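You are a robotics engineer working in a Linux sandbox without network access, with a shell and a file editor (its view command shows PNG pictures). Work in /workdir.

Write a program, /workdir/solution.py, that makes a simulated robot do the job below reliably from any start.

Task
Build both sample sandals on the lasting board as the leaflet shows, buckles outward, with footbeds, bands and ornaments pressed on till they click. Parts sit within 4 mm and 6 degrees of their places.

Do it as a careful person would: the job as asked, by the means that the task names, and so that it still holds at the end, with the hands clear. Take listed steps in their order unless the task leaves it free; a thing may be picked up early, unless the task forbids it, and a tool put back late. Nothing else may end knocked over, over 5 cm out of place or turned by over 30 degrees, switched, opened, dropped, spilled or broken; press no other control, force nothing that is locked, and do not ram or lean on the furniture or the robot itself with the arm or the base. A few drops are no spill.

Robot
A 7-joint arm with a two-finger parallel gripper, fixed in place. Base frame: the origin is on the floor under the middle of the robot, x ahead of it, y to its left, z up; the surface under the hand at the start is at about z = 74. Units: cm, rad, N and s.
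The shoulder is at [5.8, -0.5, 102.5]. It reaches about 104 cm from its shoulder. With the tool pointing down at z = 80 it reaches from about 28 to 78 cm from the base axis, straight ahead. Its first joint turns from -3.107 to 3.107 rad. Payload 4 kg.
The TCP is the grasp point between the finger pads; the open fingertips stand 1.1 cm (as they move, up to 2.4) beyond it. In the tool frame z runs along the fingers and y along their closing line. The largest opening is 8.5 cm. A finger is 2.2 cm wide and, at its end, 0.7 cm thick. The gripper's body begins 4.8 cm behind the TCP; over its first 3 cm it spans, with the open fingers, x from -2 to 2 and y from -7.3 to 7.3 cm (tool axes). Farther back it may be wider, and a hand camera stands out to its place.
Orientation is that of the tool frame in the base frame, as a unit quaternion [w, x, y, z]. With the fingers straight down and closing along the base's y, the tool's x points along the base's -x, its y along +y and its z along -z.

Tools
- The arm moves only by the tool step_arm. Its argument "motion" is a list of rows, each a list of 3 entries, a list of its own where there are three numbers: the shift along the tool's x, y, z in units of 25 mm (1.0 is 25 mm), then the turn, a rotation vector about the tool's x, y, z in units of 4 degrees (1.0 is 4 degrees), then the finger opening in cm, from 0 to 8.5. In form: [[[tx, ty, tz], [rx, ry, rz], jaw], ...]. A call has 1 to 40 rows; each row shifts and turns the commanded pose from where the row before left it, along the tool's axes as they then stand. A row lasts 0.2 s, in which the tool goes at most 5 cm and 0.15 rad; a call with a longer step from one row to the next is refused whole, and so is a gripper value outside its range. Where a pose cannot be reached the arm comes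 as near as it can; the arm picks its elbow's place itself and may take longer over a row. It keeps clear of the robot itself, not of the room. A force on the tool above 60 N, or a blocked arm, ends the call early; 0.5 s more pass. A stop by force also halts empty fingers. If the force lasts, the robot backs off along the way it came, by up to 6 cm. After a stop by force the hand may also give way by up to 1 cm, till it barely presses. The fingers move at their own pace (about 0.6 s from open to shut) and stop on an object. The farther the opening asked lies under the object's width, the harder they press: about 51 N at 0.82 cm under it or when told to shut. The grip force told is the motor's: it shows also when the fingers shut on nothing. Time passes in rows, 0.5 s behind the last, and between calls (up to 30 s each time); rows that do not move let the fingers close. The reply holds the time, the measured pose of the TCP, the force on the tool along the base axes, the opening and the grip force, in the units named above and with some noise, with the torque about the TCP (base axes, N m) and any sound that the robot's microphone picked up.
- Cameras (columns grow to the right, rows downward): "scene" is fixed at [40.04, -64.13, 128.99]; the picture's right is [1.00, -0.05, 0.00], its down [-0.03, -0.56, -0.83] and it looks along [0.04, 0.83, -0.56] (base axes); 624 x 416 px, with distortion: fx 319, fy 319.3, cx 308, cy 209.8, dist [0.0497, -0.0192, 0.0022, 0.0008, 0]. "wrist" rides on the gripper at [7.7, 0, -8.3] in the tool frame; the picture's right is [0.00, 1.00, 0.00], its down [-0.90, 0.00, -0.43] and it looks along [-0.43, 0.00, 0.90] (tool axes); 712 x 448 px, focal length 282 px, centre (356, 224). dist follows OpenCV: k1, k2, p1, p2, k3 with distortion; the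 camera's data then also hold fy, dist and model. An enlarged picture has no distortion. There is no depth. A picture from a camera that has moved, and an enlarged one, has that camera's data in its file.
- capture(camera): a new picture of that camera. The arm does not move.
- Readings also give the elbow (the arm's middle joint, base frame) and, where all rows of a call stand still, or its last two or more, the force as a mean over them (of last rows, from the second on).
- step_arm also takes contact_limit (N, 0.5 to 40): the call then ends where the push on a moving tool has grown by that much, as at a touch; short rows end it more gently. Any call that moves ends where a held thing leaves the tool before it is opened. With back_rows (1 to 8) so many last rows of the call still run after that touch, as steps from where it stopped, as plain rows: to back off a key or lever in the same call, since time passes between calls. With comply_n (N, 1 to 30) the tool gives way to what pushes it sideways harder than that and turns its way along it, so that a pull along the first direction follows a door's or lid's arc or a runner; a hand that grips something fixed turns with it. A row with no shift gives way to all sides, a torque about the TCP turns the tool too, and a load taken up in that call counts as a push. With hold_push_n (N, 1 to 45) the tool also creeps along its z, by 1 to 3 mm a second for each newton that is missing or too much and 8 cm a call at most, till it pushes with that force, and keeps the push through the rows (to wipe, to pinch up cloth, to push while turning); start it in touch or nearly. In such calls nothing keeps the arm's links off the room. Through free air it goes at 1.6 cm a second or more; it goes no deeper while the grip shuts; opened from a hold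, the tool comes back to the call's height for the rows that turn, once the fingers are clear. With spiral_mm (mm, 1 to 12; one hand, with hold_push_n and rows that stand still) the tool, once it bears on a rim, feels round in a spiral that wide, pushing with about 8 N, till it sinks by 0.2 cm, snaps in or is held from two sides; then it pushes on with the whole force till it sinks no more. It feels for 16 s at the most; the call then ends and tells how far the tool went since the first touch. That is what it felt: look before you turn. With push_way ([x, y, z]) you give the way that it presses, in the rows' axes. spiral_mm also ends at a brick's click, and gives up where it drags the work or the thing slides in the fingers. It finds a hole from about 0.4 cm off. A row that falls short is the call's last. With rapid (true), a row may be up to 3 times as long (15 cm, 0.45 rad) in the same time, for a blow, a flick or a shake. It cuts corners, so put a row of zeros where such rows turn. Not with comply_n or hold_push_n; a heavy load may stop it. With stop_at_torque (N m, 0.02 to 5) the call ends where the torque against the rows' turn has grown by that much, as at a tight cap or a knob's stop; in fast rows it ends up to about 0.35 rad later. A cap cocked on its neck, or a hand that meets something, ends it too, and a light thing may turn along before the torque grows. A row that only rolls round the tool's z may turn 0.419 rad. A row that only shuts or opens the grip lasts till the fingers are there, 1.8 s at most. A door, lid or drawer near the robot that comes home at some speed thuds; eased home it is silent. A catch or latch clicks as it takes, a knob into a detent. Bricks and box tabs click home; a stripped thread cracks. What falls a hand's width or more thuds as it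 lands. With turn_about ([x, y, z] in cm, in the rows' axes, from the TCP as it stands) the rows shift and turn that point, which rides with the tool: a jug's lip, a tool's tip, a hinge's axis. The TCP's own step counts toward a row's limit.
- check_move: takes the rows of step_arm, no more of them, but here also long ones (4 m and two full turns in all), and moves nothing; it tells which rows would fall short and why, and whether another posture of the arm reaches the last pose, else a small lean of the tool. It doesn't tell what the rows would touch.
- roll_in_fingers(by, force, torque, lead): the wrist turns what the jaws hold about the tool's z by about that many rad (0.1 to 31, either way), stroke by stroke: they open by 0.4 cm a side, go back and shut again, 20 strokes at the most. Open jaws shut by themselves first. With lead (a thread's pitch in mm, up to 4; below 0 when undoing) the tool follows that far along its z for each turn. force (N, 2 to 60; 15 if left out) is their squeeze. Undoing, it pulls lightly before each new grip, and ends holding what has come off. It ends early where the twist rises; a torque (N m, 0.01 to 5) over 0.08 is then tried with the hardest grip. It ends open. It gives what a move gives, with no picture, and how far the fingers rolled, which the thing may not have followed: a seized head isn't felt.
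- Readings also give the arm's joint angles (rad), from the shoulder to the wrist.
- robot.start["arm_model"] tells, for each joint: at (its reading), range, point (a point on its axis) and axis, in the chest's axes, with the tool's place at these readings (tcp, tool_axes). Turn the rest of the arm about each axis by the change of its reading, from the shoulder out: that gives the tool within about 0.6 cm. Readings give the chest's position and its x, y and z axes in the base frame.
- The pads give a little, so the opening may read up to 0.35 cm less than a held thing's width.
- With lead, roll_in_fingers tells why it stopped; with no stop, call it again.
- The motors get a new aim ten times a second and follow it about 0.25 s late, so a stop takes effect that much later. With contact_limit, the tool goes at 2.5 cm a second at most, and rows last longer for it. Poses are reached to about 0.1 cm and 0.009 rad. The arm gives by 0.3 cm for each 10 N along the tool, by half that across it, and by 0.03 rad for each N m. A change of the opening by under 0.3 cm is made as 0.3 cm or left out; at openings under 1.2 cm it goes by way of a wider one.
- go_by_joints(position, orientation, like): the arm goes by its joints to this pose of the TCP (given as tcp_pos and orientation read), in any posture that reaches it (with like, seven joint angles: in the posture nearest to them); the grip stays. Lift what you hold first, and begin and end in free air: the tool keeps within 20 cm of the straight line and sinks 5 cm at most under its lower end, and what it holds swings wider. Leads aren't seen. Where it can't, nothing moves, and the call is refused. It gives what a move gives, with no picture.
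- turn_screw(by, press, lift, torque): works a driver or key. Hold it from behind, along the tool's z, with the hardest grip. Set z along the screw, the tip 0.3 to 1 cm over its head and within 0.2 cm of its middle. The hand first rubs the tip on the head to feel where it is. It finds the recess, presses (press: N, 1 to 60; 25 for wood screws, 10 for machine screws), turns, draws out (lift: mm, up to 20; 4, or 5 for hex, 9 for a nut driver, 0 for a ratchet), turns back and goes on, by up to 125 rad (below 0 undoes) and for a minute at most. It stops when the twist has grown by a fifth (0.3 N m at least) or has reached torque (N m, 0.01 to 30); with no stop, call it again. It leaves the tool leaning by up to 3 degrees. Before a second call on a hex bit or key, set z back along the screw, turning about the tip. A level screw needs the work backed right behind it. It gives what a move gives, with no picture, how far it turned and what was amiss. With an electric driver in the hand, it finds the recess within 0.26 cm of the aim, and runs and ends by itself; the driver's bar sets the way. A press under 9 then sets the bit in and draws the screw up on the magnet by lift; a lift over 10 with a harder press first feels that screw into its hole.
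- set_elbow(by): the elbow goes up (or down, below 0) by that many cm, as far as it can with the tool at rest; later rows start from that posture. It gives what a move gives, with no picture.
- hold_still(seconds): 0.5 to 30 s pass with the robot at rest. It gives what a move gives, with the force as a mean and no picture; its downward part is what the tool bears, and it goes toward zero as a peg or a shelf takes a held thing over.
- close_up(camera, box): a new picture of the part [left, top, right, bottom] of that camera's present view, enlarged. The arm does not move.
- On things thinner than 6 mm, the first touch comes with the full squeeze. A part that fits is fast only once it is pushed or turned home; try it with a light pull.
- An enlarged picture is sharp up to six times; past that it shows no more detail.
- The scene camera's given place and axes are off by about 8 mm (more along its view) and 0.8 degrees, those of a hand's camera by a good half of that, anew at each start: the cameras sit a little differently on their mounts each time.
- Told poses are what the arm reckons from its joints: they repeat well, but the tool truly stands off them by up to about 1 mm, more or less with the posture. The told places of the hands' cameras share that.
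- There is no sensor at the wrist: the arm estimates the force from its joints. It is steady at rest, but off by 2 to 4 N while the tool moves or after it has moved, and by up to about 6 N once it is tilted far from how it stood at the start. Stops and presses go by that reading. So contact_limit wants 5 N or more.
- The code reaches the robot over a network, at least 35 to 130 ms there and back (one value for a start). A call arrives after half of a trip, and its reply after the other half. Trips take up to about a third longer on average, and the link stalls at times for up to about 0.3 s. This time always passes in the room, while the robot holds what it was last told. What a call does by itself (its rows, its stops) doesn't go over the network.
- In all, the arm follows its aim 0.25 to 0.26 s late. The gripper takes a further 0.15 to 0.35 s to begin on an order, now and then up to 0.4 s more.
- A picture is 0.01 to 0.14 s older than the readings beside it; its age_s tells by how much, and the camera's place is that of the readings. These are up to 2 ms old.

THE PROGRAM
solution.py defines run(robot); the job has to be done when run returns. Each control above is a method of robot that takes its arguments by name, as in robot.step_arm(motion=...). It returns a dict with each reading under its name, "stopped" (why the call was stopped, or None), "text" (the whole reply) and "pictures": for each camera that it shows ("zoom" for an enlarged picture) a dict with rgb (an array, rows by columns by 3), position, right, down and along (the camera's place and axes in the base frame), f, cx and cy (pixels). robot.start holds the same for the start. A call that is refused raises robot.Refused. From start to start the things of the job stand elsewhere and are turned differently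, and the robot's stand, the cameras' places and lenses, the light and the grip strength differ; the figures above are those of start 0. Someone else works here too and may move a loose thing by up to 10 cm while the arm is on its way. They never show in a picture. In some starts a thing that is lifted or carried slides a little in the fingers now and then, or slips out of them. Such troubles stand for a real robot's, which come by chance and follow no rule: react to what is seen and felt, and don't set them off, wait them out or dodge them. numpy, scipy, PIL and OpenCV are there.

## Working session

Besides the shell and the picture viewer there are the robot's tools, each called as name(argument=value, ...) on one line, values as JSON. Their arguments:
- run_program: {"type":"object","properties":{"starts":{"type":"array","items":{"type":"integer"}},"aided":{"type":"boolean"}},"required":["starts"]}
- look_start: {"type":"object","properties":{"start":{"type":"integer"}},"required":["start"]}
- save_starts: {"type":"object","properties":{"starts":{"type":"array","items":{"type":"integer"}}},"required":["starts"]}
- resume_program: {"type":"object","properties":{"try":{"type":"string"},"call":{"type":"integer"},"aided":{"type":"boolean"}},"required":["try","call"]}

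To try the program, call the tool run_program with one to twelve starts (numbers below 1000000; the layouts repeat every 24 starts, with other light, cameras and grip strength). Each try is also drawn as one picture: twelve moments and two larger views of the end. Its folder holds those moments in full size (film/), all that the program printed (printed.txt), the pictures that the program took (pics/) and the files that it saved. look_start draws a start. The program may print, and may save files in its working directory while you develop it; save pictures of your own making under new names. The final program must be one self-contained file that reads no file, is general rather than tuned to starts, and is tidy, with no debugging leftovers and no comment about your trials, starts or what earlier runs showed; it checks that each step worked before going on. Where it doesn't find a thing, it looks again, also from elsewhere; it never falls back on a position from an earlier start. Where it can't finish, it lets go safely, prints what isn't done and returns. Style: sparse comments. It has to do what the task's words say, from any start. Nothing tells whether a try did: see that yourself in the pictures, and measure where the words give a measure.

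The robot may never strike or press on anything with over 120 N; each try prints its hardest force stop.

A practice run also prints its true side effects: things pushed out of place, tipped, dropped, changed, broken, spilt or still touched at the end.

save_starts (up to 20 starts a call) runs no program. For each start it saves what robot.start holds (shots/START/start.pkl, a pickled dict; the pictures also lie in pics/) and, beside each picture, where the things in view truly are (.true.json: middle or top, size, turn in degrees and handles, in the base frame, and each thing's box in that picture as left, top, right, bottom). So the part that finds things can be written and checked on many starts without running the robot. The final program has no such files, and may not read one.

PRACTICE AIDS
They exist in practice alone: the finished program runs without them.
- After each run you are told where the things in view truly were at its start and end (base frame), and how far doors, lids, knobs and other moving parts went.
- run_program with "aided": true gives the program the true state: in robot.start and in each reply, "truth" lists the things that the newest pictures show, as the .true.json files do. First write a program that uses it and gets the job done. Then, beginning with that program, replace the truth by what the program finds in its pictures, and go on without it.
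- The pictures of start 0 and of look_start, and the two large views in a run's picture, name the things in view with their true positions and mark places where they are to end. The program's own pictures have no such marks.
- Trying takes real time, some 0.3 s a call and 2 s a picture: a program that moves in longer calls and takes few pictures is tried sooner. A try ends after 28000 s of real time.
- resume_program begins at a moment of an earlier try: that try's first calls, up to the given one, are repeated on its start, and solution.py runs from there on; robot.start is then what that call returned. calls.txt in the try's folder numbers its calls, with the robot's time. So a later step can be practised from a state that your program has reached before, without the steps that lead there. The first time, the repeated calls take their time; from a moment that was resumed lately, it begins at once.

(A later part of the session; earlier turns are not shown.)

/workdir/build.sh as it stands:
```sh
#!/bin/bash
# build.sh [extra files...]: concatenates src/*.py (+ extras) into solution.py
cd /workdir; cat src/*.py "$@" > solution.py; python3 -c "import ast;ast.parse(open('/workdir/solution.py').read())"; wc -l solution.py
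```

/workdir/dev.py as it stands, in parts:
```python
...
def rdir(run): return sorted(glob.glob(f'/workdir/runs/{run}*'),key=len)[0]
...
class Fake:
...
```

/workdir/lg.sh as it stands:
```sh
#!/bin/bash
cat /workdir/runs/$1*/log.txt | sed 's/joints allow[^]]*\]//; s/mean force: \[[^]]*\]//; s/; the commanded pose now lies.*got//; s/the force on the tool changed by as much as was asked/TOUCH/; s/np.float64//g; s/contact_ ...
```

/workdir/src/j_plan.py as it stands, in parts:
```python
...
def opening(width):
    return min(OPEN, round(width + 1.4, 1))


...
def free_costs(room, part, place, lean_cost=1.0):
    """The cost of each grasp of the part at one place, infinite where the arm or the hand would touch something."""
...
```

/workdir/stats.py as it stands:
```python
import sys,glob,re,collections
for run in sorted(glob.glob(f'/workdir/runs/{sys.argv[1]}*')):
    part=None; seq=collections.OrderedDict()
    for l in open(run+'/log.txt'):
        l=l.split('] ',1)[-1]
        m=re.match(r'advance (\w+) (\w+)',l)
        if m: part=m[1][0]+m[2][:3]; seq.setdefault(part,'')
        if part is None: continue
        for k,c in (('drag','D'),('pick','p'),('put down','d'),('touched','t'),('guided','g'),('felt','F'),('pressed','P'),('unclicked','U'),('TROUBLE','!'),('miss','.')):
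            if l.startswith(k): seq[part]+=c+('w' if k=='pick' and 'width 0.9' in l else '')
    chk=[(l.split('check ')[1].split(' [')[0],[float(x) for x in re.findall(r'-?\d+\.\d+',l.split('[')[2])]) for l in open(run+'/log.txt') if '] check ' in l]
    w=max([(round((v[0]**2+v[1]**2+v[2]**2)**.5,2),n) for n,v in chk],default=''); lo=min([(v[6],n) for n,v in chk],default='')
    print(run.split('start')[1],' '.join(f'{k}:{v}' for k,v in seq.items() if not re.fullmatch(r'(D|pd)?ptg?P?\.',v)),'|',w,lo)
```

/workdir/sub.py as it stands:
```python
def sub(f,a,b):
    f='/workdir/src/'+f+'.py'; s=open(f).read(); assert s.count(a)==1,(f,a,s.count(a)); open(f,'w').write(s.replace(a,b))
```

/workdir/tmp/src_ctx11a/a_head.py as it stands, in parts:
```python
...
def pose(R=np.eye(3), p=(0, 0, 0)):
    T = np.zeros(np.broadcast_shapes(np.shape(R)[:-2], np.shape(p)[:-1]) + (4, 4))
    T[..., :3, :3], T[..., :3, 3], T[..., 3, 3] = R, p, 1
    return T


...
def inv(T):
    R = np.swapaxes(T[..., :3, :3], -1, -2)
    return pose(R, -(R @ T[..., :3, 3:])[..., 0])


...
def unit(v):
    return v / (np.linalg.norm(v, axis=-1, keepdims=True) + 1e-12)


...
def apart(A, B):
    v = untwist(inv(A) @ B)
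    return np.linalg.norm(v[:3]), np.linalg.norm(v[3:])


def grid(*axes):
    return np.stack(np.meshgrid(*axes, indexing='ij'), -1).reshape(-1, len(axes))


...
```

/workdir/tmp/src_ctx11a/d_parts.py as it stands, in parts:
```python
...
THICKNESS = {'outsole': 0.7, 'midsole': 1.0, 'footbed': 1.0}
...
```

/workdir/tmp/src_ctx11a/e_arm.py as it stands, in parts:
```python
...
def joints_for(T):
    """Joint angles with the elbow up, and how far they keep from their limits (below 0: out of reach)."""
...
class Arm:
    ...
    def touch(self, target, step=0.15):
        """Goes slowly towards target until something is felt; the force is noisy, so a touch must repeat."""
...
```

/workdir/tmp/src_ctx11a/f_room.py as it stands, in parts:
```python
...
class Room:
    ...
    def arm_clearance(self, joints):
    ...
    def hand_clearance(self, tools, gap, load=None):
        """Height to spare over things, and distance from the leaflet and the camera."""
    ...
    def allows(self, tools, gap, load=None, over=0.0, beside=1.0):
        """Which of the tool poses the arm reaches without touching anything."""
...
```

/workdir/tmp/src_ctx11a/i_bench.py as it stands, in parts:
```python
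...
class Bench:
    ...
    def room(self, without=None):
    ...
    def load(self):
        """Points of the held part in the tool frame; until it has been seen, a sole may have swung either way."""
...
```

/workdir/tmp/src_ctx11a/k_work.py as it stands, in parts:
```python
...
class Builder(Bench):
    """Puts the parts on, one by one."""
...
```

```bash
cd /workdir; ./lg.sh 056_start507 | grep -v swing | grep -B14 -A3 "TROUBLE it cannot" | cut -c1-170 | head -70; echo ------; ./lg.sh 056_start510 | grep -v swing | grep -B22 -A12 "TROUBLE" | cut -c1-170; echo -----;  ./lg.sh 056_start514 | grep -v swing | grep -B10 -A14 "TROUBLE" | cut -c1-170
```

```text
[215]  s 24  [56.37, -53.07, 77.74] F [2.6, 0.9, 2.1] gap 0.81 0.0  
[216]  s 2  [56.3, -53.02, 81.04] F [2.6, 0.5, -0.8] gap 0.81 0.1  
[217]  s 3  [56.31, -53.02, 81.02] F [2.7, 0.4, -0.7] gap 8.53 0.1   
[219] view 57
[219] CHECKPOINT right footbed
[219] advance right footbed (60.31,-56.19,74.00 y-134.9 t0.0) direct 1.5 here 0.25 final 0.13
[219] pick [4.61 0.13 2.32] width 5.51 lean 7.0
[220]  s 3  [52.12, -48.96, 104.86] F [1.5, 0.1, -1.2] gap 6.88 0.0   
[222] view 58
[222] sight (60.31,-56.19,74.00 y-134.9 t0.0) (60.31,-56.12,74.01 y-134.8 t0.0) 0.88
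[223]  s 1  [57.01, -52.97, 81.89] F [1.6, 1.1, 0.0] gap 6.88 0.1  
[224]  s 14 {'cl': 6} [56.91, -52.92, 76.33] F [2.8, -0.1, 0.7] gap 6.88 0.1  
[225]  s 3  [56.93, -52.98, 76.41] F [1.5, 1.1, 2.0] gap 5.67 41.8   
[226]  s 5  [56.91, -52.94, 82.9] F [2.9, -0.2, -1.2] gap 5.67 42.0  
[226] TROUBLE it cannot be put on as it is held
[227]  s 2  [56.95, -52.93, 85.85] F [1.7, -0.6, -1.0] gap 5.67 42.0  
[227] CHECKPOINT right footbed
[229]  s 36 {'cl': 6} [56.83, -52.85, 76.42] F [2.0, -0.6, -0.3] gap 5.67 41.9  
--
[242] view 63
[244] view 64
[244] fallen ((1.0), (0.99), (1.49)) ((1.0), (0.99), (1.49)) ((1.0), (0.94), (1.41)) ((0.99), (0.88), (1.35)) ((0.99), (0.8), (1.19))
[244] study right footbed [61.19, -57.06, 75.0] [238, 240, 242, 244] (60.16,-56.01,74.16 y-134.9 t0.2) 0.99
[244] CHECKPOINT study
[244] advance right footbed (60.16,-56.01,74.16 y-134.9 t0.2) direct 1.5 here 0.25 final 0.13
[244] pick [4.61 0.13 2.32] width 5.51 lean 7.0
[245]  s 3  [60.33, -56.28, 99.84] F [2.3, 0.6, -2.0] gap 6.91 0.1   
[247] view 65
[247] sight (60.16,-56.01,74.16 y-134.9 t0.2) (60.21,-55.95,74.16 y-134.8 t0.2) 0.97
[248]  s 1  [56.84, -52.74, 82.01] F [1.6, -0.3, -1.3] gap 6.91 0.1  
[249]  s 14 {'cl': 6} [56.86, -52.78, 76.41] F [2.5, 0.1, -0.7] gap 6.91 0.0  
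[250]  s 3  [56.85, -52.79, 76.53] F [2.8, 0.2, 0.6] gap 5.67 41.7   
[251]  s 5  [56.8, -52.73, 82.99] F [2.0, 1.7, -2.1] gap 5.67 41.4  
[251] TROUBLE it cannot be put on as it is held
[252]  s 2  [56.85, -52.78, 86.05] F [2.6, 0.8, -2.0] gap 5.67 41.7  
[252] CHECKPOINT right footbed
[254]  s 36 {'cl': 6} [56.73, -52.71, 76.53] F [3.3, 0.3, -0.5] gap 5.67 41.7  
------
[226] view 50
[226] sight (45.49,62.21,75.00 y-125.3 t90.0) (45.44,62.23,75.00 y-125.4 t90.0) 0.94
[226] buckle 0.81 0.19
[227]  s 1  [45.0, 59.15, 82.98] F [-0.2, -3.3, -2.2] gap 2.28 0.0  
[228]  s 14 {'cl': 6} [45.04, 59.2, 77.5] F [0.9, -2.6, -1.0] gap 2.28 0.1  
[229]  s 3  [45.07, 59.2, 77.51] F [0.6, -3.4, -0.6] gap 0.42 34.2   
[230]  s 5  [45.05, 59.16, 84.06] F [1.4, -4.5, -2.2] gap 0.42 33.7  
[230] put down (35.52,46.48,75.00 y45.0 t90.0)
[232]  s 2  [36.47, 49.39, 80.48] F [-1.8, -2.4, -1.4] gap 0.42 33.6  
[233]  s 7 {'cl': 6} [36.47, 49.4, 78.1] F [-0.2, -0.5, -0.7] gap 0.42 33.8  
[234]  s 6 {'cl': 6} [36.43, 49.45, 77.51] F [1.0, -0.3, -0.1] gap 0.42 34.2  
[235]  s 3  [36.42, 49.44, 77.41] F [-0.1, -0.6, -1.6] gap 2.28 0.0   
[236]  s 4  [36.44, 49.38, 83.88] F [0.3, -1.9, -2.3] gap 2.28 0.1  
[236] CHECKPOINT left buckle band
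[236] advance left buckle band (35.52,46.48,75.00 y45.0 t90.0) direct 2.2 here 0.0 final 0.0
[236] pick [1.37 0.   3.04] width 5.77 lean -44.0
[237]  s 3  [36.41, 49.37, 83.87] F [0.6, -1.9, -2.2] gap 7.26 0.0   
[239] view 51
[239] sight (35.52,46.48,75.00 y45.0 t90.0) (35.47,46.53,75.00 y42.8 t90.0) 0.95
[239] buckle 0.86 0.24
[240]  s 1  [33.37, 48.7, 81.87] F [-0.6, -4.5, 0.2] gap 7.26 0.1  
[241]  s 14 {'cl': 6} [33.4, 48.74, 76.73] F [-0.5, -1.6, -4.2] gap 7.26 0.1 stopped in row 14: TOUCH
[241] TROUBLE the fingers came down on something
[242]  s 2  [33.41, 48.78, 79.77] F [0.1, -1.9, -2.1] gap 7.26 0.1  
[242] CHECKPOINT left buckle band
[243]  s 3  [33.4, 48.78, 79.73] F [0.3, -2.0, -1.9] gap 8.51 0.0   
[245] view 52
[247] view 53
[247] board [0.06 -0.05 -0.00 | 0.0 -0.0 0.1] 1.0
[249] view 54
[249] identify right toe band (44.90,51.66,75.00 y125.8 t90.0) 0.95
[251] view 55
[251] identify left buckle band (35.45,46.50,75.00 y42.9 t90.0) 0.95
[251] advance left buckle band (35.45,46.50,75.00 y42.9 t90.0) direct 4.6 here 0.0 final 0.0
[251] pick [1.37 0.   3.04] width 5.77 lean 44.0
-----
[738] CHECKPOINT left instep band
[738] advance right instep band (53.32,43.28,75.10 y9.1 t90.0) direct inf here 0.0 final 0.0
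[738] pick [1.34 0.   1.6 ] width 4.7 lean -4.0
[739]  s 3  [66.84, 12.61, 87.48] F [-0.6, 1.4, -1.6] gap 6.15 0.0   
[754] view 50
[754] sight (53.32,43.28,75.10 y9.1 t90.0) (53.33,43.32,75.09 y8.7 t90.0) 0.97
[755]  s 1  [53.1, 44.88, 81.92] F [-0.7, 0.7, -1.0] gap 6.15 0.0  
[756]  s 14 {'cl': 6} [53.1, 44.92, 76.45] F [-2.3, 0.0, -1.2] gap 6.15 0.0  
[757]  s 3  [53.1, 44.92, 76.45] F [-2.4, 0.2, -1.2] gap 3.65 0.0   
[758]  s 3  [53.1, 44.92, 76.45] F [-2.3, 0.1, -1.3] gap 6.15 0.0   
[758] TROUBLE the fingers missed it
[759]  s 2  [53.09, 44.95, 79.44] F [-0.9, -0.2, -1.7] gap 6.15 0.1  
[759] CHECKPOINT right instep band
[760]  s 3  [53.11, 44.96, 79.46] F [-1.2, 0.3, -1.0] gap 8.53 0.1   
[773] view 51
[786] view 52
[786] board [-0.06 -0.06 -0.00 | 0.0 -0.0 -0.2] 0.87
[799] view 53
[799] identify None None 0
[812] view 54
[812] identify right instep band (61.34,41.89,75.10 y7.7 t90.0) 0.97
[812] advance right instep band (61.34,41.89,75.10 y7.7 t90.0) direct inf here 0.0 final 0.0
[812] pick [1.34 0.   1.3 ] width 4.7 lean 4.0
[813]  s 3  [61.2, 39.12, 92.81] F [-1.2, 1.0, -1.7] gap 6.12 0.0   
[826] view 55
```

```bash
cd /workdir; ./lg.sh 056_start507 | grep -E "pick|hover" | sed -n 6,14p; cat > tmp/h507.py <<'E'
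exec(open('dev.py').read())
run='056_start507'
d=pickle.loads(pickle.load(open(rdir(run)+'/cks.pkl','rb'))[219])
b=Builder(Fake(507))
for k in 'board leaflet table edge lasts camera'.split(): setattr(b,k,d[k])
for p,T,dn in zip(b.parts,d['poses'],d['done']): p.pose=T; p.done=dn
part=b.parts[5]; room=b.room(part)
final=free_costs(room,part,b.seat(part),2.0)[part.twins].min(0); here=free_costs(room,part,part.pose)
g=(here+final).argmin(); print(part.grasps[g], here[g], final[g])
b.in_hand=part; b.held=inv(part.grasps[g]); b.width=part.widths[g]; b.arm.gap=5.67
goal=b.seat(part)@inv(b.held); room=b.room()
print(joints_for(goal), room.allows(goal[None],opening(b.width),over=-0.25), room.arm_clearance(joints_for(goal[None])[0]))
seat=b.seat(part)
for way in (-1,1):
  for up in (8,9.5,11):
    off=seat[:3,1]*way*7.5+up*Z
    tools = pose(p=off * grid((0, 0.5, 1), (0,), (1,))[:, [0, 0, 2]]) @ goal
    j,s=joints_for(tools); print(way,up,s,room.arm_clearance(j),room.hand_clearance(tools,5.67,b.load()))
E
python3 tmp/h507.py
```

```text
[106] hover [ 1.2  7.5 -7.9]
[109] hover [ 0.6  7.5 -3.2]
[131] pick [ 2.58 -0.2   2.39] width 5.59 lean 14.0
[138] hover [ 2.2 -7.5 -7.7]
[141] hover [ 1.3 -7.5 -4.3]
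[150] pick [2.6  0.18 2.19] width 5.59 lean 0.0
[157] hover [ 0.3  7.5 -8. ]
[160] hover [ 0.3  7.5 -4.5]
[169] pick [ 2.59 -0.19  2.31] width 5.59 lean 7.0
[[-0.992  0.021 -0.122  4.609]
 [ 0.021  1.     0.003  0.127]
 [ 0.122 -0.    -0.993  2.321]
 [ 0.     0.     0.     1.   ]] 0.3178556015953129 1.184345417536829
(array([-1.174,  1.255, -0.   ,  0.477, -0.049,  1.523,  2.731]), np.float64(0.11878235701484252)) [ True] [2.571]
-1 8 [-0.02   0.075  0.021] [2.722 3.452 4.179] (array([1.445, 1.101, 0.408]), array([12.512, 12.512, 12.511]))
-1 9.5 [-0.1    0.077  0.022] [2.639 3.479 4.258] (array([2.945, 2.601, 1.908]), array([13.269, 13.269, 13.268]))
-1 11 [-0.3    0.079  0.024] [1.758 3.45  4.304] (array([4.445, 4.101, 3.408]), array([14.027, 14.026, 14.026]))
1 8 [-0.019 -0.3   -0.3  ] [2.723 1.009 0.929] (array([1.432, 1.549, 2.863]), array([12.505, 12.506, 12.507]))
1 9.5 [-0.099 -0.3   -0.3  ] [2.64  1.341 1.254] (array([2.932, 3.049, 4.363]), array([13.263, 13.263, 13.264]))
1 11 [-0.3 -0.3 -0.3] [1.755 1.667 1.574] (array([4.432, 4.549, 5.863]), array([14.02 , 14.021, 14.021]))
```

```bash
cd /workdir; python3 - <<'E'
from sub import sub
sub('k_work','''            heights, ahead = part.depth + np.array([3, 4.5, 2]), unit(goals[k][:3, 0] * [1, 1, 0])
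            if part.kind in THICKNESS:
                heights = heights if self.grip_seen else (8, 9.5, 11)
''','''            heights, shares = part.depth + np.array([3, 4.5, 2]), (0, 0.5, 1)
            ahead = unit(goals[k][:3, 0] * [1, 1, 0])
            if part.kind in THICKNESS:
                heights, shares = (heights, shares) if self.grip_seen else ((8, 9.5, 11), (1,))
''')
sub('k_work','''grid((0, 0.5, 1), (0,), (1,))[:, [0, 0, 2]]) @ goals[k]''','''grid(shares, (1,))[:, [0, 0, 1]]) @ goals[k]''')
sub('e_arm','''    def touch(self, target, step=0.15):''','''    def touch(self, target, step=0.15, near=0.45):''')
sub('e_arm','''apart(self.tool, target)[0] < 0.45:''','''apart(self.tool, target)[0] < near:''')
sub('k_work','''        arm.touch(goal, step=0.4)
        if arm.tool[2, 3] > goal[2, 3] + 0.35:''','''        arm.touch(goal, step=0.4, near=0.35)
        if arm.tool[2, 3] > goal[2, 3] + 0.35:''')
E
./build.sh tmp/dbg.py
```

```text
2390 solution.py
```

run_program(starts=[516,517,518,519,520,521,522,523,524,525,526,527])

```text
start 516: the program ran to its end; ended at 1006 s after 564 calls; force stops 0; side effects: none; picture: runs/057_start516/film.png
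truly, at the start (base frame, cm): left outsole middle [61.8, 6.6, 75.1], turned 91.0 degrees; left midsole middle [62.5, 51.5, 74.5], turned 89.0 degrees; right outsole middle [64.5, 40.7, 75.1], turned 85.0 degrees; right midsole middle [63.8, -3.8, 74.5], turned 85.0 degrees; left footbed middle [66.3, -22.1, 74.5], turned -118.0 degrees; toe band middle [47.5, 6.3, 76.0], turned 89.0 degrees; flower ornament middle [45.1, 26.0, 74.5], turned 103.0 degrees; buckle band middle [44.9, 55.4, 75.0], turned -60.0 degrees; instep band middle [46.5, -3.6, 75.1], turned -142.0 degrees; concho ornament middle [46.9, 39.6, 74.5], turned -87.0 degrees; right footbed middle [64.5, 61.9, 74.5], turned 87.0 degrees; toe band middle [46.1, 47.2, 75.0], turned -4.0 degrees; flower ornament middle [45.2, 13.7, 74.5], turned 53.0 degrees; buckle band middle [38.9, -3.3, 75.0], turned -90.0 degrees; instep band middle [58.9, 74.2, 75.1], turned 10.0 degrees; concho ornament middle [46.2, 34.9, 74.5], turned 77.0 degrees
truly, at the end (base frame, cm): left outsole middle [62.1, 17.8, 76.7], turned 89.0 degrees; left midsole middle [62.1, 17.8, 76.9], turned 90.0 degrees; right outsole middle [62.0, 28.2, 76.7], turned 90.0 degrees; right midsole middle [62.0, 28.3, 76.9], turned 90.0 degrees; left footbed middle [62.1, 17.8, 78.0], turned 90.0 degrees; toe band middle [55.5, 18.1, 79.8], turned 90.0 degrees; flower ornament middle [55.5, 18.1, 81.8], turned 90.0 degrees; buckle band middle [59.3, 17.7, 80.1], turned 90.0 degrees; instep band middle [63.3, 17.6, 80.8], turned 90.0 degrees; concho ornament middle [63.3, 17.6, 83.8], turned -99.0 degrees; right footbed middle [62.0, 28.2, 78.0], turned 89.0 degrees; toe band middle [55.4, 28.0, 79.8], turned 89.0 degrees; flower ornament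 middle [55.4, 28.0, 81.8], turned 45.0 degrees; buckle band middle [59.2, 28.4, 80.1], turned 89.0 degrees; instep band middle [63.2, 28.3, 80.8], turned 90.0 degrees; concho ornament middle [63.2, 28.3, 83.8], turned 92.0 degrees
left instep band: the arm stopped in row 5: the held thing left the tool; the commanded pose is now the measured one
left toe band: the arm stopped in row 5: the held thing left the tool; the commanded pose is now the measured one
right toe band: the fingers missed it
Both sandals are built.

start 517: the program ran to its end; ended at 958 s after 513 calls; force stops 0; side effects: none; picture: runs/057_start517/film.png
truly, at the start (base frame, cm): left outsole middle [69.3, -4.6, 75.1], turned 95.0 degrees; left midsole middle [67.5, 41.5, 74.5], turned 89.0 degrees; right outsole middle [68.5, 31.3, 75.1], turned 94.0 degrees; right midsole middle [72.8, -15.5, 74.5], turned -95.0 degrees; left footbed middle [78.6, -32.2, 74.5], turned -124.0 degrees; toe band middle [42.2, -14.2, 75.0], turned 117.0 degrees; flower ornament middle [50.8, 8.6, 74.5], turned -109.0 degrees; buckle band middle [39.0, 50.8, 75.0], turned -176.0 degrees; instep band middle [58.4, -38.0, 75.1], turned 31.0 degrees; concho ornament middle [52.2, -11.6, 74.5], turned -20.0 degrees; right footbed middle [67.9, 58.9, 74.5], turned -157.0 degrees; toe band middle [41.0, 39.2, 75.0], turned -51.0 degrees; flower ornament middle [52.3, -3.3, 74.5], turned 6.0 degrees; buckle band middle [54.7, -25.9, 75.0], turned -124.0 degrees; instep band middle [51.8, 43.3, 75.1], turned 131.0 degrees; concho ornament middle [52.1, 30.1, 74.5], turned 84.0 degrees
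truly, at the end (base frame, cm): left outsole middle [67.1, 7.9, 76.7], turned 90.0 degrees; left midsole middle [67.0, 7.9, 76.9], turned 90.0 degrees; right outsole middle [67.1, 18.4, 76.7], turned 90.0 degrees; right midsole middle [67.1, 18.3, 76.9], turned 90.0 degrees; left footbed middle [67.1, 7.9, 78.0], turned 90.0 degrees; toe band middle [60.5, 8.1, 79.8], turned 90.0 degrees; flower ornament middle [60.5, 8.1, 81.8], turned -135.0 degrees; buckle band middle [64.3, 7.7, 80.1], turned 90.0 degrees; instep band middle [68.3, 7.7, 80.8], turned 90.0 degrees; concho ornament middle [68.3, 7.7, 83.8], turned 40.0 degrees; right footbed middle [67.1, 18.4, 78.0], turned 90.0 degrees; toe band middle [60.5, 18.2, 79.8], turned 90.0 degrees; flower ornament middle [60.5, 18.2, 81.8], turned -1.0 degrees; buckle band middle [64.3, 18.5, 80.1], turned 90.0 degrees; instep band middle [68.3, 18.5, 80.8], turned 89.0 degrees; concho ornament middle [68.3, 18.5, 83.8], turned 98.0 degrees
Both sandals are built.

start 518: the program ran to its end; ended at 889 s after 483 calls; force stops 0; side effects: none; picture: runs/057_start518/film.png
truly, at the start (base frame, cm): left outsole middle [68.0, -4.4, 75.1], turned 93.0 degrees; left midsole middle [70.4, 41.8, 74.5], turned 92.0 degrees; right outsole middle [72.5, 31.4, 75.1], turned 88.0 degrees; right midsole middle [71.0, -17.2, 74.5], turned 91.0 degrees; left footbed middle [78.9, -34.2, 74.5], turned -125.0 degrees; toe band middle [46.3, -11.4, 75.0], turned -11.0 degrees; flower ornament middle [54.7, 39.0, 74.5], turned 175.0 degrees; buckle band middle [54.6, 29.8, 75.0], turned 98.0 degrees; instep band middle [61.9, -32.2, 75.1], turned -87.0 degrees; concho ornament middle [49.7, 1.3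, 74.5], turned 14.0 degrees; right footbed middle [72.6, 58.0, 74.5], turned -134.0 degrees; toe band middle [55.0, 51.3, 75.0], turned -166.0 degrees; flower ornament middle [51.0, 12.1, 74.5], turned 108.0 degrees; buckle band middle [54.8, -16.0, 75.0], turned -10.0 degrees; instep band middle [42.6, 49.1, 75.1], turned -90.0 degrees; concho ornament middle [49.8, 20.0, 74.5], turned 84.0 degrees
truly, at the end (base frame, cm): left outsole middle [67.2, 7.7, 76.7], turned 90.0 degrees; left midsole middle [67.2, 7.7, 76.9], turned 90.0 degrees; right outsole middle [67.0, 18.2, 76.7], turned 90.0 degrees; right midsole middle [67.0, 18.2, 76.9], turned 90.0 degrees; left footbed middle [67.2, 7.7, 78.0], turned 90.0 degrees; toe band middle [60.5, 7.9, 79.8], turned 90.0 degrees; flower ornament middle [60.5, 7.9, 81.8], turned 136.0 degrees; buckle band middle [64.4, 7.6, 80.1], turned 90.0 degrees; instep band middle [68.3, 7.6, 80.8], turned 90.0 degrees; concho ornament middle [68.3, 7.6, 83.8], turned 13.0 degrees; right footbed middle [67.0, 18.2, 78.0], turned 90.0 degrees; toe band middle [60.4, 18.0, 79.8], turned 90.0 degrees; flower ornament middle [60.4, 18.0, 81.8], turned 90.0 degrees; buckle band middle [64.3, 18.4, 80.1], turned 89.0 degrees; instep band middle [68.2, 18.4, 80.8], turned 90.0 degrees; concho ornament middle [68.2, 18.4, 83.8], turned 117.0 degrees
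Both sandals are built.

start 519: the program ran to its end; ended at 942 s after 496 calls; force stops 0; side effects: none; picture: runs/057_start519/film.png
truly, at the start (base frame, cm): left outsole middle [73.0, 0.6, 75.1], turned 90.0 degrees; left midsole middle [75.3, 44.8, 74.5], turned 87.0 degrees; right outsole middle [68.2, 34.2, 75.1], turned 88.0 degrees; right midsole middle [68.7, -10.0, 74.5], turned 88.0 degrees; left footbed middle [71.8, -23.4, 74.5], turned -95.0 degrees; toe band middle [52.2, -9.0, 75.0], turned -156.0 degrees; flower ornament middle [49.7, 26.4, 74.5], turned -11.0 degrees; buckle band middle [57.0, 48.1, 75.0], turned 63.0 degrees; instep band middle [55.0, -22.5, 75.1], turned 62.0 degrees; concho ornament middle [56.4, 0.6, 74.5], turned 124.0 degrees; right footbed middle [44.4, 64.3, 74.5], turned -113.0 degrees; toe band middle [53.2, 36.4, 75.0], turned 42.0 degrees; flower ornament middle [49.5, 12.1, 74.5], turned 76.0 degrees; buckle band middle [42.7, -9.1, 75.0], turned -165.0 degrees; instep band middle [67.1, 60.4, 75.1], turned 118.0 degrees; concho ornament middle [50.9, 43.4, 74.5], turned -123.0 degrees
truly, at the end (base frame, cm): left outsole middle [67.1, 12.8, 76.7], turned 90.0 degrees; left midsole middle [67.1, 12.8, 76.9], turned 90.0 degrees; right outsole middle [67.2, 23.3, 76.7], turned 90.0 degrees; right midsole middle [67.2, 23.4, 76.9], turned 90.0 degrees; left footbed middle [67.1, 12.8, 78.0], turned 90.0 degrees; toe band middle [60.4, 13.0, 79.8], turned -90.0 degrees; flower ornament middle [60.4, 13.0, 81.8], turned 0.0 degrees; buckle band middle [64.3, 12.6, 80.1], turned 90.0 degrees; instep band middle [68.2, 12.6, 80.8], turned -90.0 degrees; concho ornament middle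 [68.2, 12.6, 83.8], turned 108.0 degrees; right footbed middle [67.2, 23.3, 78.0], turned 89.0 degrees; toe band middle [60.5, 23.2, 79.8], turned 89.0 degrees; flower ornament middle [60.5, 23.2, 81.8], turned 89.0 degrees; buckle band middle [64.4, 23.5, 80.1], turned 89.0 degrees; instep band middle [68.3, 23.5, 80.8], turned 88.0 degrees; concho ornament middle [68.3, 23.5, 83.8], turned -165.0 degrees
Both sandals are built.

start 520: the program ran to its end; ended at 1000 s after 537 calls; force stops 0; side effects: none; picture: runs/057_start520/film.png
truly, at the start (base frame, cm): left outsole middle [65.0, 10.6, 75.1], turned 97.0 degrees; left midsole middle [65.1, 61.4, 74.5], turned 92.0 degrees; right outsole middle [69.5, 45.9, 75.1], turned -87.0 degrees; right midsole middle [63.8, -0.7, 74.5], turned 85.0 degrees; left footbed middle [65.9, -19.1, 74.5], turned 180.0 degrees; toe band middle [37.4, 3.2, 75.0], turned 165.0 degrees; flower ornament middle [48.5, 51.8, 74.5], turned -35.0 degrees; buckle band middle [41.3, 61.5, 75.0], turned 39.0 degrees; instep band middle [54.2, -14.5, 75.1], turned 99.0 degrees; concho ornament middle [50.0, 8.5, 74.5], turned -176.0 degrees; right footbed middle [52.4, 73.9, 74.5], turned 81.0 degrees; toe band middle [50.6, 42.8, 75.0], turned 158.0 degrees; flower ornament middle [47.1, 2.3, 74.5], turned 38.0 degrees; buckle band middle [46.2, -7.5, 75.0], turned -104.0 degrees; instep band middle [28.3, 65.6, 75.1], turned -167.0 degrees; concho ornament middle [55.2, 47.4, 74.5], turned -21.0 degrees
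truly, at the end (base frame, cm): left outsole middle [62.2, 22.8, 76.7], turned 90.0 degrees; left midsole middle [62.2, 22.8, 76.9], turned 90.0 degrees; right outsole middle [62.1, 33.2, 76.7], turned 90.0 degrees; right midsole middle [62.0, 33.2, 76.9], turned 89.0 degrees; left footbed middle [62.2, 22.8, 78.0], turned 90.0 degrees; toe band middle [55.5, 23.0, 79.8], turned 89.0 degrees; flower ornament middle [55.5, 23.0, 81.8], turned -46.0 degrees; buckle band middle [59.4, 22.6, 80.1], turned 89.0 degrees; instep band middle [63.3, 22.6, 80.8], turned -90.0 degrees; concho ornament middle [63.3, 22.6, 83.8], turned 168.0 degrees; right footbed middle [62.1, 33.2, 78.0], turned 89.0 degrees; toe band middle [55.5, 33.1, 79.8], turned 89.0 degrees; flower ornament middle [55.5, 33.1, 81.8], turned -1.0 degrees; buckle band middle [59.3, 33.4, 80.1], turned 89.0 degrees; instep band middle [63.3, 33.3, 80.8], turned 89.0 degrees; concho ornament middle [63.3, 33.3, 83.8], turned -34.0 degrees
right outsole: the arm stopped in row 5: the held thing left the tool; the commanded pose is now the measured one
Both sandals are built.

start 521: the program ran to its end; ended at 942 s after 497 calls; force stops 0; side effects: none; picture: runs/057_start521/film.png
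truly, at the start (base frame, cm): left outsole middle [71.3, 5.5, 75.1], turned 91.0 degrees; left midsole middle [70.2, 50.5, 74.5], turned 92.0 degrees; right outsole middle [72.5, 40.3, 75.1], turned -90.0 degrees; right midsole middle [67.9, -5.0, 74.5], turned 85.0 degrees; left footbed middle [66.1, -23.2, 74.5], turned 18.0 degrees; toe band middle [51.7, -1.5, 75.0], turned -148.0 degrees; flower ornament middle [50.1, 31.5, 74.5], turned 119.0 degrees; buckle band middle [35.0, 51.0, 75.0], turned 61.0 degrees; instep band middle [53.8, -22.6, 75.1], turned 60.0 degrees; concho ornament middle [57.0, 5.3, 74.5], turned -144.0 degrees; right footbed middle [64.3, 65.5, 74.5], turned 101.0 degrees; toe band middle [55.7, 42.4, 75.0], turned -175.0 degrees; flower ornament middle [50.9, 24.4, 74.5], turned 106.0 degrees; buckle band middle [42.1, -3.8, 75.0], turned -23.0 degrees; instep band middle [36.4, 66.9, 75.1], turned 23.0 degrees; concho ornament middle [51.8, 52.3, 74.5], turned 140.0 degrees
truly, at the end (base frame, cm): left outsole middle [67.2, 17.8, 76.7], turned 90.0 degrees; left midsole middle [67.2, 17.8, 76.9], turned 90.0 degrees; right outsole middle [67.1, 28.3, 76.7], turned 90.0 degrees; right midsole middle [67.1, 28.4, 76.9], turned 90.0 degrees; left footbed middle [67.2, 17.8, 78.0], turned 90.0 degrees; toe band middle [60.5, 18.1, 79.8], turned 89.0 degrees; flower ornament middle [60.5, 18.1, 81.8], turned 89.0 degrees; buckle band middle [64.4, 17.7, 80.1], turned 90.0 degrees; instep band middle [68.3, 17.7, 80.8], turned -90.0 degrees; concho ornament middle [68.3, 17.7, 83.8], turned -100.0 degrees; right footbed middle [67.1, 28.3, 78.0], turned 90.0 degrees; toe band middle [60.5, 28.1, 79.8], turned 90.0 degrees; flower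 ornament middle [60.5, 28.1, 81.8], turned 90.0 degrees; buckle band middle [64.4, 28.5, 80.1], turned 90.0 degrees; instep band middle [68.3, 28.5, 80.8], turned 90.0 degrees; concho ornament middle [68.3, 28.5, 83.8], turned 110.0 degrees
Both sandals are built.

start 522: the program ran to its end; ended at 1025 s after 549 calls; force stops 0; side effects: none; picture: runs/057_start522/film.png
truly, at the start (base frame, cm): left outsole middle [73.9, 10.7, 75.1], turned 95.0 degrees; left midsole middle [72.8, 55.7, 74.5], turned 91.0 degrees; right outsole middle [73.6, 46.5, 75.1], turned 90.0 degrees; right midsole middle [72.8, 0.4, 74.5], turned 87.0 degrees; left footbed middle [71.5, -21.6, 74.5], turned -45.0 degrees; toe band middle [55.5, 16.6, 76.0], turned 90.0 degrees; flower ornament middle [54.8, 29.2, 74.5], turned 0.0 degrees; buckle band middle [41.6, 60.1, 75.0], turned -43.0 degrees; instep band middle [48.8, 1.8, 75.1], turned 68.0 degrees; concho ornament middle [57.4, -14.7, 74.5], turned -124.0 degrees; right footbed middle [64.3, 69.7, 74.5], turned -72.0 degrees; toe band middle [56.8, 56.4, 75.0], turned 117.0 degrees; flower ornament middle [55.0, 25.0, 74.5], turned 92.0 degrees; buckle band middle [69.9, -7.8, 75.0], turned -172.0 degrees; instep band middle [56.8, 47.8, 75.1], turned -3.0 degrees; concho ornament middle [55.6, 42.4, 74.5], turned -176.0 degrees
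truly, at the end (base frame, cm): left outsole middle [72.2, 22.8, 76.7], turned 90.0 degrees; left midsole middle [72.2, 22.8, 76.9], turned 89.0 degrees; right outsole middle [72.2, 33.3, 76.7], turned 90.0 degrees; right midsole middle [72.1, 33.3, 76.9], turned 90.0 degrees; left footbed middle [72.2, 22.8, 78.0], turned 89.0 degrees; toe band middle [65.5, 23.1, 79.8], turned 89.0 degrees; flower ornament middle [65.5, 23.1, 81.8], turned -91.0 degrees; buckle band middle [69.4, 22.7, 80.1], turned 89.0 degrees; instep band middle [73.4, 22.7, 80.8], turned 89.0 degrees; concho ornament middle [73.4, 22.7, 83.8], turned -125.0 degrees; right footbed middle [72.2, 33.3, 78.0], turned 90.0 degrees; toe band middle [65.5, 33.1, 79.8], turned 90.0 degrees; flower ornament middle [65.5, 33.1, 81.8], turned 90.0 degrees; buckle band middle [69.4, 33.5, 80.1], turned 90.0 degrees; instep band middle [73.4, 33.5, 80.8], turned 90.0 degrees; concho ornament middle [73.4, 33.5, 83.8], turned 152.0 degrees
Both sandals are built.

start 523: the program ran to its end; ended at 820 s after 455 calls; force stops 0; side effects: none; picture: runs/057_start523/film.png
truly, at the start (base frame, cm): left outsole middle [64.9, 5.7, 75.1], turned 97.0 degrees; left midsole middle [63.9, 51.6, 74.5], turned 90.0 degrees; right outsole middle [65.3, 40.4, 75.1], turned 83.0 degrees; right midsole middle [62.5, -5.5, 74.5], turned 89.0 degrees; left footbed middle [64.0, -15.0, 74.5], turned 89.0 degrees; toe band middle [47.8, 3.5, 76.0], turned 102.0 degrees; flower ornament middle [45.6, 30.5, 74.5], turned -170.0 degrees; buckle band middle [43.8, 54.4, 75.0], turned 103.0 degrees; instep band middle [50.1, -24.9, 75.1], turned 144.0 degrees; concho ornament middle [45.2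, 13.6, 74.5], turned 31.0 degrees; right footbed middle [60.1, 68.2, 74.5], turned 35.0 degrees; toe band middle [47.2, 39.6, 75.0], turned -109.0 degrees; flower ornament middle [35.6, -3.6, 74.5], turned 32.0 degrees; buckle band middle [48.8, -6.0, 75.0], turned 93.0 degrees; instep band middle [35.4, 65.4, 75.1], turned -132.0 degrees; concho ornament middle [31.4, 51.6, 74.5], turned 60.0 degrees
truly, at the end (base frame, cm): left outsole middle [62.0, 17.8, 76.7], turned 90.0 degrees; left midsole middle [62.0, 17.8, 76.9], turned 90.0 degrees; right outsole middle [62.0, 28.2, 76.7], turned 90.0 degrees; right midsole middle [61.9, 28.2, 76.9], turned 90.0 degrees; left footbed middle [62.0, 17.8, 78.0], turned 90.0 degrees; toe band middle [55.4, 18.0, 79.8], turned 90.0 degrees; flower ornament middle [55.4, 18.0, 81.8], turned -180.0 degrees; buckle band middle [59.3, 17.6, 80.1], turned 90.0 degrees; instep band middle [63.2, 17.6, 80.8], turned 90.0 degrees; concho ornament middle [63.2, 17.6, 83.8], turned -14.0 degrees; right footbed middle [62.0, 28.2, 78.0], turned 90.0 degrees; toe band middle [55.3, 28.0, 79.8], turned 90.0 degrees; flower ornament middle [55.3, 28.0, 81.8], turned 45.0 degrees; buckle band middle [59.2, 28.4, 80.1], turned 90.0 degrees; instep band middle [63.1, 28.4, 80.8], turned 91.0 degrees; concho ornament middle [63.1, 28.4, 83.8], turned 45.0 degrees
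Both sandals are built.

start 524: the program ran to its end; ended at 904 s after 478 calls; force stops 0; side effects: none; picture: runs/057_start524/film.png
truly, at the start (base frame, cm): left outsole middle [66.3, 9.6, 75.1], turned 94.0 degrees; left midsole middle [62.4, 56.9, 74.5], turned 91.0 degrees; right outsole middle [63.6, 46.5, 75.1], turned 87.0 degrees; right midsole middle [62.9, -2.0, 74.5], turned 92.0 degrees; left footbed middle [73.2, -16.8, 74.5], turned 121.0 degrees; toe band middle [37.8, 0.2, 75.0], turned -25.0 degrees; flower ornament middle [47.0, 0.6, 74.5], turned 171.0 degrees; buckle band middle [38.4, 70.1, 75.0], turned -179.0 degrees; instep band middle [56.9, -11.2, 75.1], turned -165.0 degrees; concho ornament middle [50.1, 11.1, 74.5], turned -101.0 degrees; right footbed middle [63.0, 66.8, 74.5], turned 86.0 degrees; toe band middle [35.6, 57.8, 75.0], turned -11.0 degrees; flower ornament middle [47.9, 55.6, 74.5], turned -107.0 degrees; buckle band middle [50.2, -20.3, 75.0], turned 31.0 degrees; instep band middle [53.2, 77.8, 75.1], turned 126.0 degrees; concho ornament middle [47.1, 43.3, 74.5], turned -128.0 degrees
truly, at the end (base frame, cm): left outsole middle [62.1, 22.8, 76.7], turned 89.0 degrees; left midsole middle [62.1, 22.9, 76.9], turned 90.0 degrees; right outsole middle [62.2, 33.3, 76.7], turned 90.0 degrees; right midsole middle [62.1, 33.3, 76.9], turned 90.0 degrees; left footbed middle [62.1, 22.8, 78.0], turned 90.0 degrees; toe band middle [55.5, 23.1, 79.8], turned 90.0 degrees; flower ornament middle [55.5, 23.1, 81.8], turned 135.0 degrees; buckle band middle [59.4, 22.7, 80.1], turned 89.0 degrees; instep band middle [63.3, 22.7, 80.8], turned 89.0 degrees; concho ornament middle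 [63.3, 22.7, 83.8], turned -56.0 degrees; right footbed middle [62.2, 33.3, 78.0], turned 90.0 degrees; toe band middle [55.5, 33.1, 79.8], turned 89.0 degrees; flower ornament middle [55.5, 33.1, 81.8], turned -135.0 degrees; buckle band middle [59.4, 33.5, 80.1], turned 89.0 degrees; instep band middle [63.3, 33.5, 80.8], turned 90.0 degrees; concho ornament middle [63.3, 33.5, 83.8], turned -128.0 degrees
Both sandals are built.

start 525: the program ran to its end; ended at 1313 s after 671 calls; force stops 0; side effects: none; picture: runs/057_start525/film.png
truly, at the start (base frame, cm): left outsole middle [73.8, -0.4, 75.1], turned 93.0 degrees; left midsole middle [71.8, 50.1, 74.5], turned 90.0 degrees; right outsole middle [73.0, 35.5, 75.1], turned 88.0 degrees; right midsole middle [72.1, -10.4, 74.5], turned 90.0 degrees; left footbed middle [80.5, -27.3, 74.5], turned -107.0 degrees; toe band middle [57.9, 1.8, 75.0], turned -70.0 degrees; flower ornament middle [55.3, 22.6, 74.5], turned 79.0 degrees; buckle band middle [48.4, 57.9, 75.0], turned 124.0 degrees; instep band middle [58.6, -25.4, 75.1], turned 119.0 degrees; concho ornament middle [55.4, 8.9, 74.5], turned 77.0 degrees; right footbed middle [73.2, 61.8, 74.5], turned -96.0 degrees; toe band middle [57.2, 37.4, 75.0], turned 69.0 degrees; flower ornament middle [55.7, 15.7, 74.5], turned 118.0 degrees; buckle band middle [52.9, -8.1, 75.0], turned -156.0 degrees; instep band middle [47.9, 48.8, 75.1], turned -50.0 degrees; concho ornament middle [55.5, 30.1, 74.5], turned 86.0 degrees
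truly, at the end (base frame, cm): left outsole middle [72.0, 12.6, 76.7], turned 90.0 degrees; left midsole middle [72.1, 12.7, 76.9], turned 90.0 degrees; right outsole middle [72.2, 23.3, 76.7], turned 90.0 degrees; right midsole middle [72.1, 23.3, 76.9], turned 90.0 degrees; left footbed middle [72.0, 12.6, 78.0], turned 90.0 degrees; toe band middle [65.4, 12.9, 79.8], turned 90.0 degrees; flower ornament middle [65.4, 12.9, 81.8], turned 45.0 degrees; buckle band middle [69.3, 12.5, 80.1], turned 90.0 degrees; instep band middle [73.2, 12.5, 80.8], turned 90.0 degrees; concho ornament middle [73.2, 12.5, 83.8], turned 165.0 degrees; right footbed middle [72.2, 23.3, 78.0], turned 90.0 degrees; toe band middle [65.5, 23.1, 79.8], turned 90.0 degrees; flower ornament middle [65.5, 23.1, 81.8], turned 90.0 degrees; buckle band middle [69.4, 23.4, 80.1], turned 90.0 degrees; instep band middle [73.3, 23.5, 80.8], turned 90.0 degrees; concho ornament middle [73.3, 23.5, 83.8], turned 99.0 degrees
right footbed: it cannot be put on as it is held
right footbed: it cannot be put on as it is held
right footbed: it cannot be put on as it is held
right toe band: it is not where it was
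left concho: it has tipped in the fingers
Both sandals are built.

start 526: the program ran to its end; ended at 1026 s after 541 calls; force stops 0; side effects: none; picture: runs/057_start526/film.png
truly, at the start (base frame, cm): left outsole middle [71.0, 14.6, 75.1], turned 94.0 degrees; left midsole middle [74.6, 60.9, 74.5], turned 83.0 degrees; right outsole middle [68.5, 49.9, 75.1], turned 87.0 degrees; right midsole middle [66.9, 4.3, 74.5], turned 87.0 degrees; left footbed middle [73.2, -13.2, 74.5], turned 24.0 degrees; toe band middle [48.9, 6.8, 75.0], turned -119.0 degrees; flower ornament middle [51.3, 15.6, 74.5], turned -14.0 degrees; buckle band middle [51.5, 65.1, 75.0], turned -74.0 degrees; instep band middle [53.9, -15.1, 75.1], turned 146.0 degrees; concho ornament middle [51.4, 22.1, 74.5], turned 92.0 degrees; right footbed middle [61.6, 74.8, 74.5], turned 92.0 degrees; toe band middle [34.5, 66.8, 75.0], turned 39.0 degrees; flower ornament middle [50.3, 26.6, 74.5], turned 70.0 degrees; buckle band middle [53.7, -6.5, 75.0], turned 12.0 degrees; instep band middle [52.2, 48.8, 75.1], turned 105.0 degrees; concho ornament middle [50.4, 57.3, 74.5], turned 17.0 degrees
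truly, at the end (base frame, cm): left outsole middle [67.1, 27.8, 76.7], turned 89.0 degrees; left midsole middle [67.2, 27.8, 76.9], turned 89.0 degrees; right outsole middle [67.2, 38.3, 76.7], turned 90.0 degrees; right midsole middle [67.1, 38.3, 76.9], turned 89.0 degrees; left footbed middle [67.1, 27.8, 78.0], turned 90.0 degrees; toe band middle [60.5, 28.1, 79.8], turned 89.0 degrees; flower ornament middle [60.5, 28.1, 81.8], turned -46.0 degrees; buckle band middle [64.3, 27.7, 80.1], turned 89.0 degrees; instep band middle [68.3, 27.6, 80.8], turned 89.0 degrees; concho ornament middle [68.3, 27.6, 83.8], turned 75.0 degrees; right footbed middle [67.2, 38.3, 78.0], turned 89.0 degrees; toe band middle [60.5, 38.2, 79.8], turned -91.0 degrees; flower ornament middle [60.5, 38.2, 81.8], turned 45.0 degrees; buckle band middle [64.4, 38.5, 80.1], turned 89.0 degrees; instep band middle [68.3, 38.5, 80.8], turned 89.0 degrees; concho ornament middle [68.3, 38.5, 83.8], turned 5.0 degrees
left outsole: it has slid in the fingers
right instep band: the arm stopped in row 4: the held thing left the tool; the commanded pose is now the measured one
right toe band: the arm stopped on its way: the held thing left the tool; the commanded pose is now the measured one
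Both sandals are built.

start 527: the program ran to its end; ended at 1107 s after 584 calls; force stops 0; side effects: none; picture: runs/057_start527/film.png
truly, at the start (base frame, cm): left outsole middle [63.0, 0.5, 75.1], turned 92.0 degrees; left midsole middle [69.1, 45.9, 74.5], turned 98.0 degrees; right outsole middle [64.2, 34.5, 75.1], turned 88.0 degrees; right midsole middle [64.6, -9.2, 74.5], turned 91.0 degrees; left footbed middle [57.0, -27.9, 74.5], turned -10.0 degrees; toe band middle [45.7, -8.4, 75.0], turned 136.0 degrees; flower ornament middle [46.0, -0.3, 74.5], turned 44.0 degrees; buckle band middle [27.1, 47.0, 75.0], turned -5.0 degrees; instep band middle [47.1, -17.9, 75.1], turned -9.0 degrees; concho ornament middle [45.3, 5.9, 74.5], turned 113.0 degrees; right footbed middle [62.1, 64.3, 74.5], turned 14.0 degrees; toe band middle [38.9, 45.1, 75.0], turned -180.0 degrees; flower ornament middle [45.5, 17.0, 74.5], turned 113.0 degrees; buckle band middle [29.2, -8.2, 75.0], turned -136.0 degrees; instep band middle [46.8, 42.8, 75.1], turned 175.0 degrees; concho ornament middle [45.5, 29.7, 74.5], turned 81.0 degrees
truly, at the end (base frame, cm): left outsole middle [62.2, 12.7, 76.7], turned 90.0 degrees; left midsole middle [62.2, 12.7, 76.9], turned 90.0 degrees; right outsole middle [62.2, 23.2, 76.7], turned 90.0 degrees; right midsole middle [62.2, 23.2, 76.9], turned 90.0 degrees; left footbed middle [62.2, 12.7, 78.0], turned 90.0 degrees; toe band middle [55.5, 12.9, 79.8], turned 90.0 degrees; flower ornament middle [55.5, 12.9, 81.8], turned 45.0 degrees; buckle band middle [59.4, 12.5, 80.1], turned 90.0 degrees; instep band middle [63.3, 12.5, 80.8], turned 90.0 degrees; concho ornament middle [63.3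, 12.5, 83.8], turned 82.0 degrees; right footbed middle [62.2, 23.2, 78.0], turned 90.0 degrees; toe band middle [55.5, 23.0, 79.8], turned -90.0 degrees; flower ornament middle [55.5, 23.0, 81.8], turned 90.0 degrees; buckle band middle [59.4, 23.4, 80.1], turned 90.0 degrees; instep band middle [63.3, 23.4, 80.8], turned -90.0 degrees; concho ornament middle [63.3, 23.4, 83.8], turned 56.0 degrees
left outsole: it cannot be put on as it is held
left instep band: the arm stopped on its way: the held thing left the tool; the commanded pose is now the measured one
right instep band: the arm stopped in row 5: the held thing left the tool; the commanded pose is now the measured one
left buckle band: the arm stopped in row 5: the held thing left the tool; the commanded pose is now the measured one
Both sandals are built.
```

```bash
cd /workdir; python3 stats.py 057; for s in 525 527; do ./lg.sh 057_start$s | grep -E "advance|pick|hover|TROUBLE|in hand|study" | grep -B5 -A3 "TROUBLE it cannot" | cut -c1-150; echo; done;  ./lg.sh 057_start526 | grep -v swing | grep -B9 -A8 "TROUBLE it has slid" | cut -c1-150
```

```text
516 rfoo:DptgFP.. lins:p!pdptP. rins:pwdptgPUtg. rbuc:pwdptP. ltoe:p!pwdpdptP. rtoe:p!ptP. rflo:ptgF. | (0.27, 'right buckle band') (0.77, 'left instep band')
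517 lfoo:DDptP. ltoe:pwdptP. | (0.36, 'left instep band') (0.74, 'left buckle band')
518 lfoo:DDptP. rfoo:DDptP. | (0.19, 'right instep band') (0.78, 'left buckle band')
519 rins:pdptgFP. | (0.22, 'right toe band') (0.83, 'left buckle band')
520 rout:pd!pt.. lmid:DDpt. | (0.29, 'right instep band') (0.73, 'left buckle band')
521 rout:pdpt.pt. | (0.24, 'left buckle band') (0.76, 'right toe band')
522 lmid:DDpt. lins:pwdptgFPUtgFPUtgPUtP. | (0.29, 'left buckle band') (0.79, 'right instep band')
523 rfoo:DDptP. rins:pdptgFP. | (0.13, 'right footbed') (0.77, 'right buckle band')
524 rfoo:DDptP. | (0.26, 'right buckle band') (0.74, 'left toe band')
525 lfoo:DDDptP. rfoo:DDp!p!p!DptP. rtoe:p!pwdptP. lcon:ptgFPU!ptgF. | (0.24, 'right buckle band') (0.79, 'left buckle band')
526 lout:p!pt. rfoo:DDptP. rins:p!pdptP. rtoe:pd!pdptP. | (0.24, 'right buckle band') (0.8, 'left buckle band')
527 lout:p!pt. lins:pdp!ptP. rins:pdp!ptP. lbuc:p!pdpdptP. rbuc:pwdptP. | (0.21, 'left buckle band') (0.76, 'right footbed')
[165] in hand 0 [0.03 -0.01 -0.05 | -0.1 0.3 -0.1] 0.98
[178] advance right footbed (73.17,62.01,74.00 y-96.0 t0.0) direct inf here inf final 0.17
[191] advance right footbed (66.29,52.96,74.00 y-66.7 t0.0) direct inf here 0.4 final 0.17
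[206] advance right footbed (59.39,41.19,74.00 y-67.9 t0.0) direct 2.06 here 0.54 final 0.17
[206] pick [-5.45  0.03  1.83] width 7.42 lean 7.0
[213] TROUBLE it cannot be put on as it is held
[232] study right footbed [61.91, 42.12, 75.0] [226, 228, 230, 232] (59.36,41.13,74.06 y-67.8 t0.2) 0.99
[232] CHECKPOINT study
[232] advance right footbed (59.36,41.13,74.06 y-67.8 t0.2) direct 2.06 here 0.54 final 0.17
[232] pick [-5.45  0.03  1.83] width 7.42 lean 7.0
[239] TROUBLE it cannot be put on as it is held
[258] study right footbed [61.77, 42.12, 75.0] [252, 254, 256, 258] (59.19,41.12,74.11 y-67.8 t0.1) 0.99
[258] CHECKPOINT study
[258] advance right footbed (59.19,41.12,74.11 y-67.8 t0.1) direct 2.46 here 0.74 final 0.17
[258] pick [-5.45  0.03  1.83] width 7.42 lean 7.0
[265] TROUBLE it cannot be put on as it is held
[284] study right footbed [61.74, 42.1, 75.0] [278, 280, 282, 284] (59.16,41.10,74.08 y-67.5 t0.1) 0.99
[284] CHECKPOINT study
[284] advance right footbed (59.16,41.10,74.08 y-67.5 t0.1) direct 2.86 here 0.94 final 0.17

[44] advance left outsole (63.04,0.34,74.00 y92.0 t0.0) direct 0.96 here 0.48 final 0.48
[44] pick [ 2.6  -0.18  2.19] width 5.59 lean 0.0
[51] hover [ 0.3 -7.5 -8. ]
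[54] in hand 12 [-0.41 -0.03 -0.30 | 0.4 16.3 -0.2] 0.81
[54] TROUBLE it cannot be put on as it is held
[72] study left outsole [61.73, 0.44, 75.0] [66, 68, 70, 72] (63.00,0.49,74.07 y92.2 t0.5) 0.93
[72] CHECKPOINT study
[72] advance left outsole (63.00,0.49,74.07 y92.2 t0.5) direct 0.96 here 0.48 final 0.48

[40] view 18
[40] sight (70.87,14.56,74.00 y93.8 t0.0) (70.82,14.58,74.00 y93.9 t0.0) 0.93
[41]  s 1  [73.39, 14.6, 81.73] F [-2.6, 0.3, 0.1] gap 6.99 0.0  
[42]  s 14 {'cl': 6} [73.43, 14.55, 76.23] F [0.0, 1.5, 0.1] gap 6.99 0.0  
[43]  s 3  [73.45, 14.59, 76.38] F [-1.3, 1.2, 2.5] gap 4.86 12.4   
[44]  s 5  [73.4, 14.56, 82.72] F [1.1, 0.8, 0.1] gap 4.83 12.0  
[44] hover [-0.2  7.5 -8. ]
[46] view 19
[46] in hand 12 [-0.33 0.02 0.49 | 0.1 11.4 0.3] 0.41
[46] TROUBLE it has slid in the fingers
[47]  s 2  [69.63, 20.11, 89.08] F [-1.3, -0.3, 0.9] gap 4.86 11.4  
[47] CHECKPOINT left outsole
[49]  s 34 {'cl': 6} [73.39, 14.57, 76.39] F [-2.2, 1.8, 5.2] gap 4.86 12.0  
[50]  s 3  [73.38, 14.58, 76.4] F [-0.9, 2.1, 0.8] gap 7.03 0.0   
[51]  s 4  [73.39, 14.51, 82.54] F [-1.0, 1.8, -2.0] gap 7.03 0.1  
[52]  s 3  [73.44, 14.59, 82.54] F [-2.0, 2.1, -1.6] gap 8.51 0.0   
[54] view 20
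[56] view 21
```

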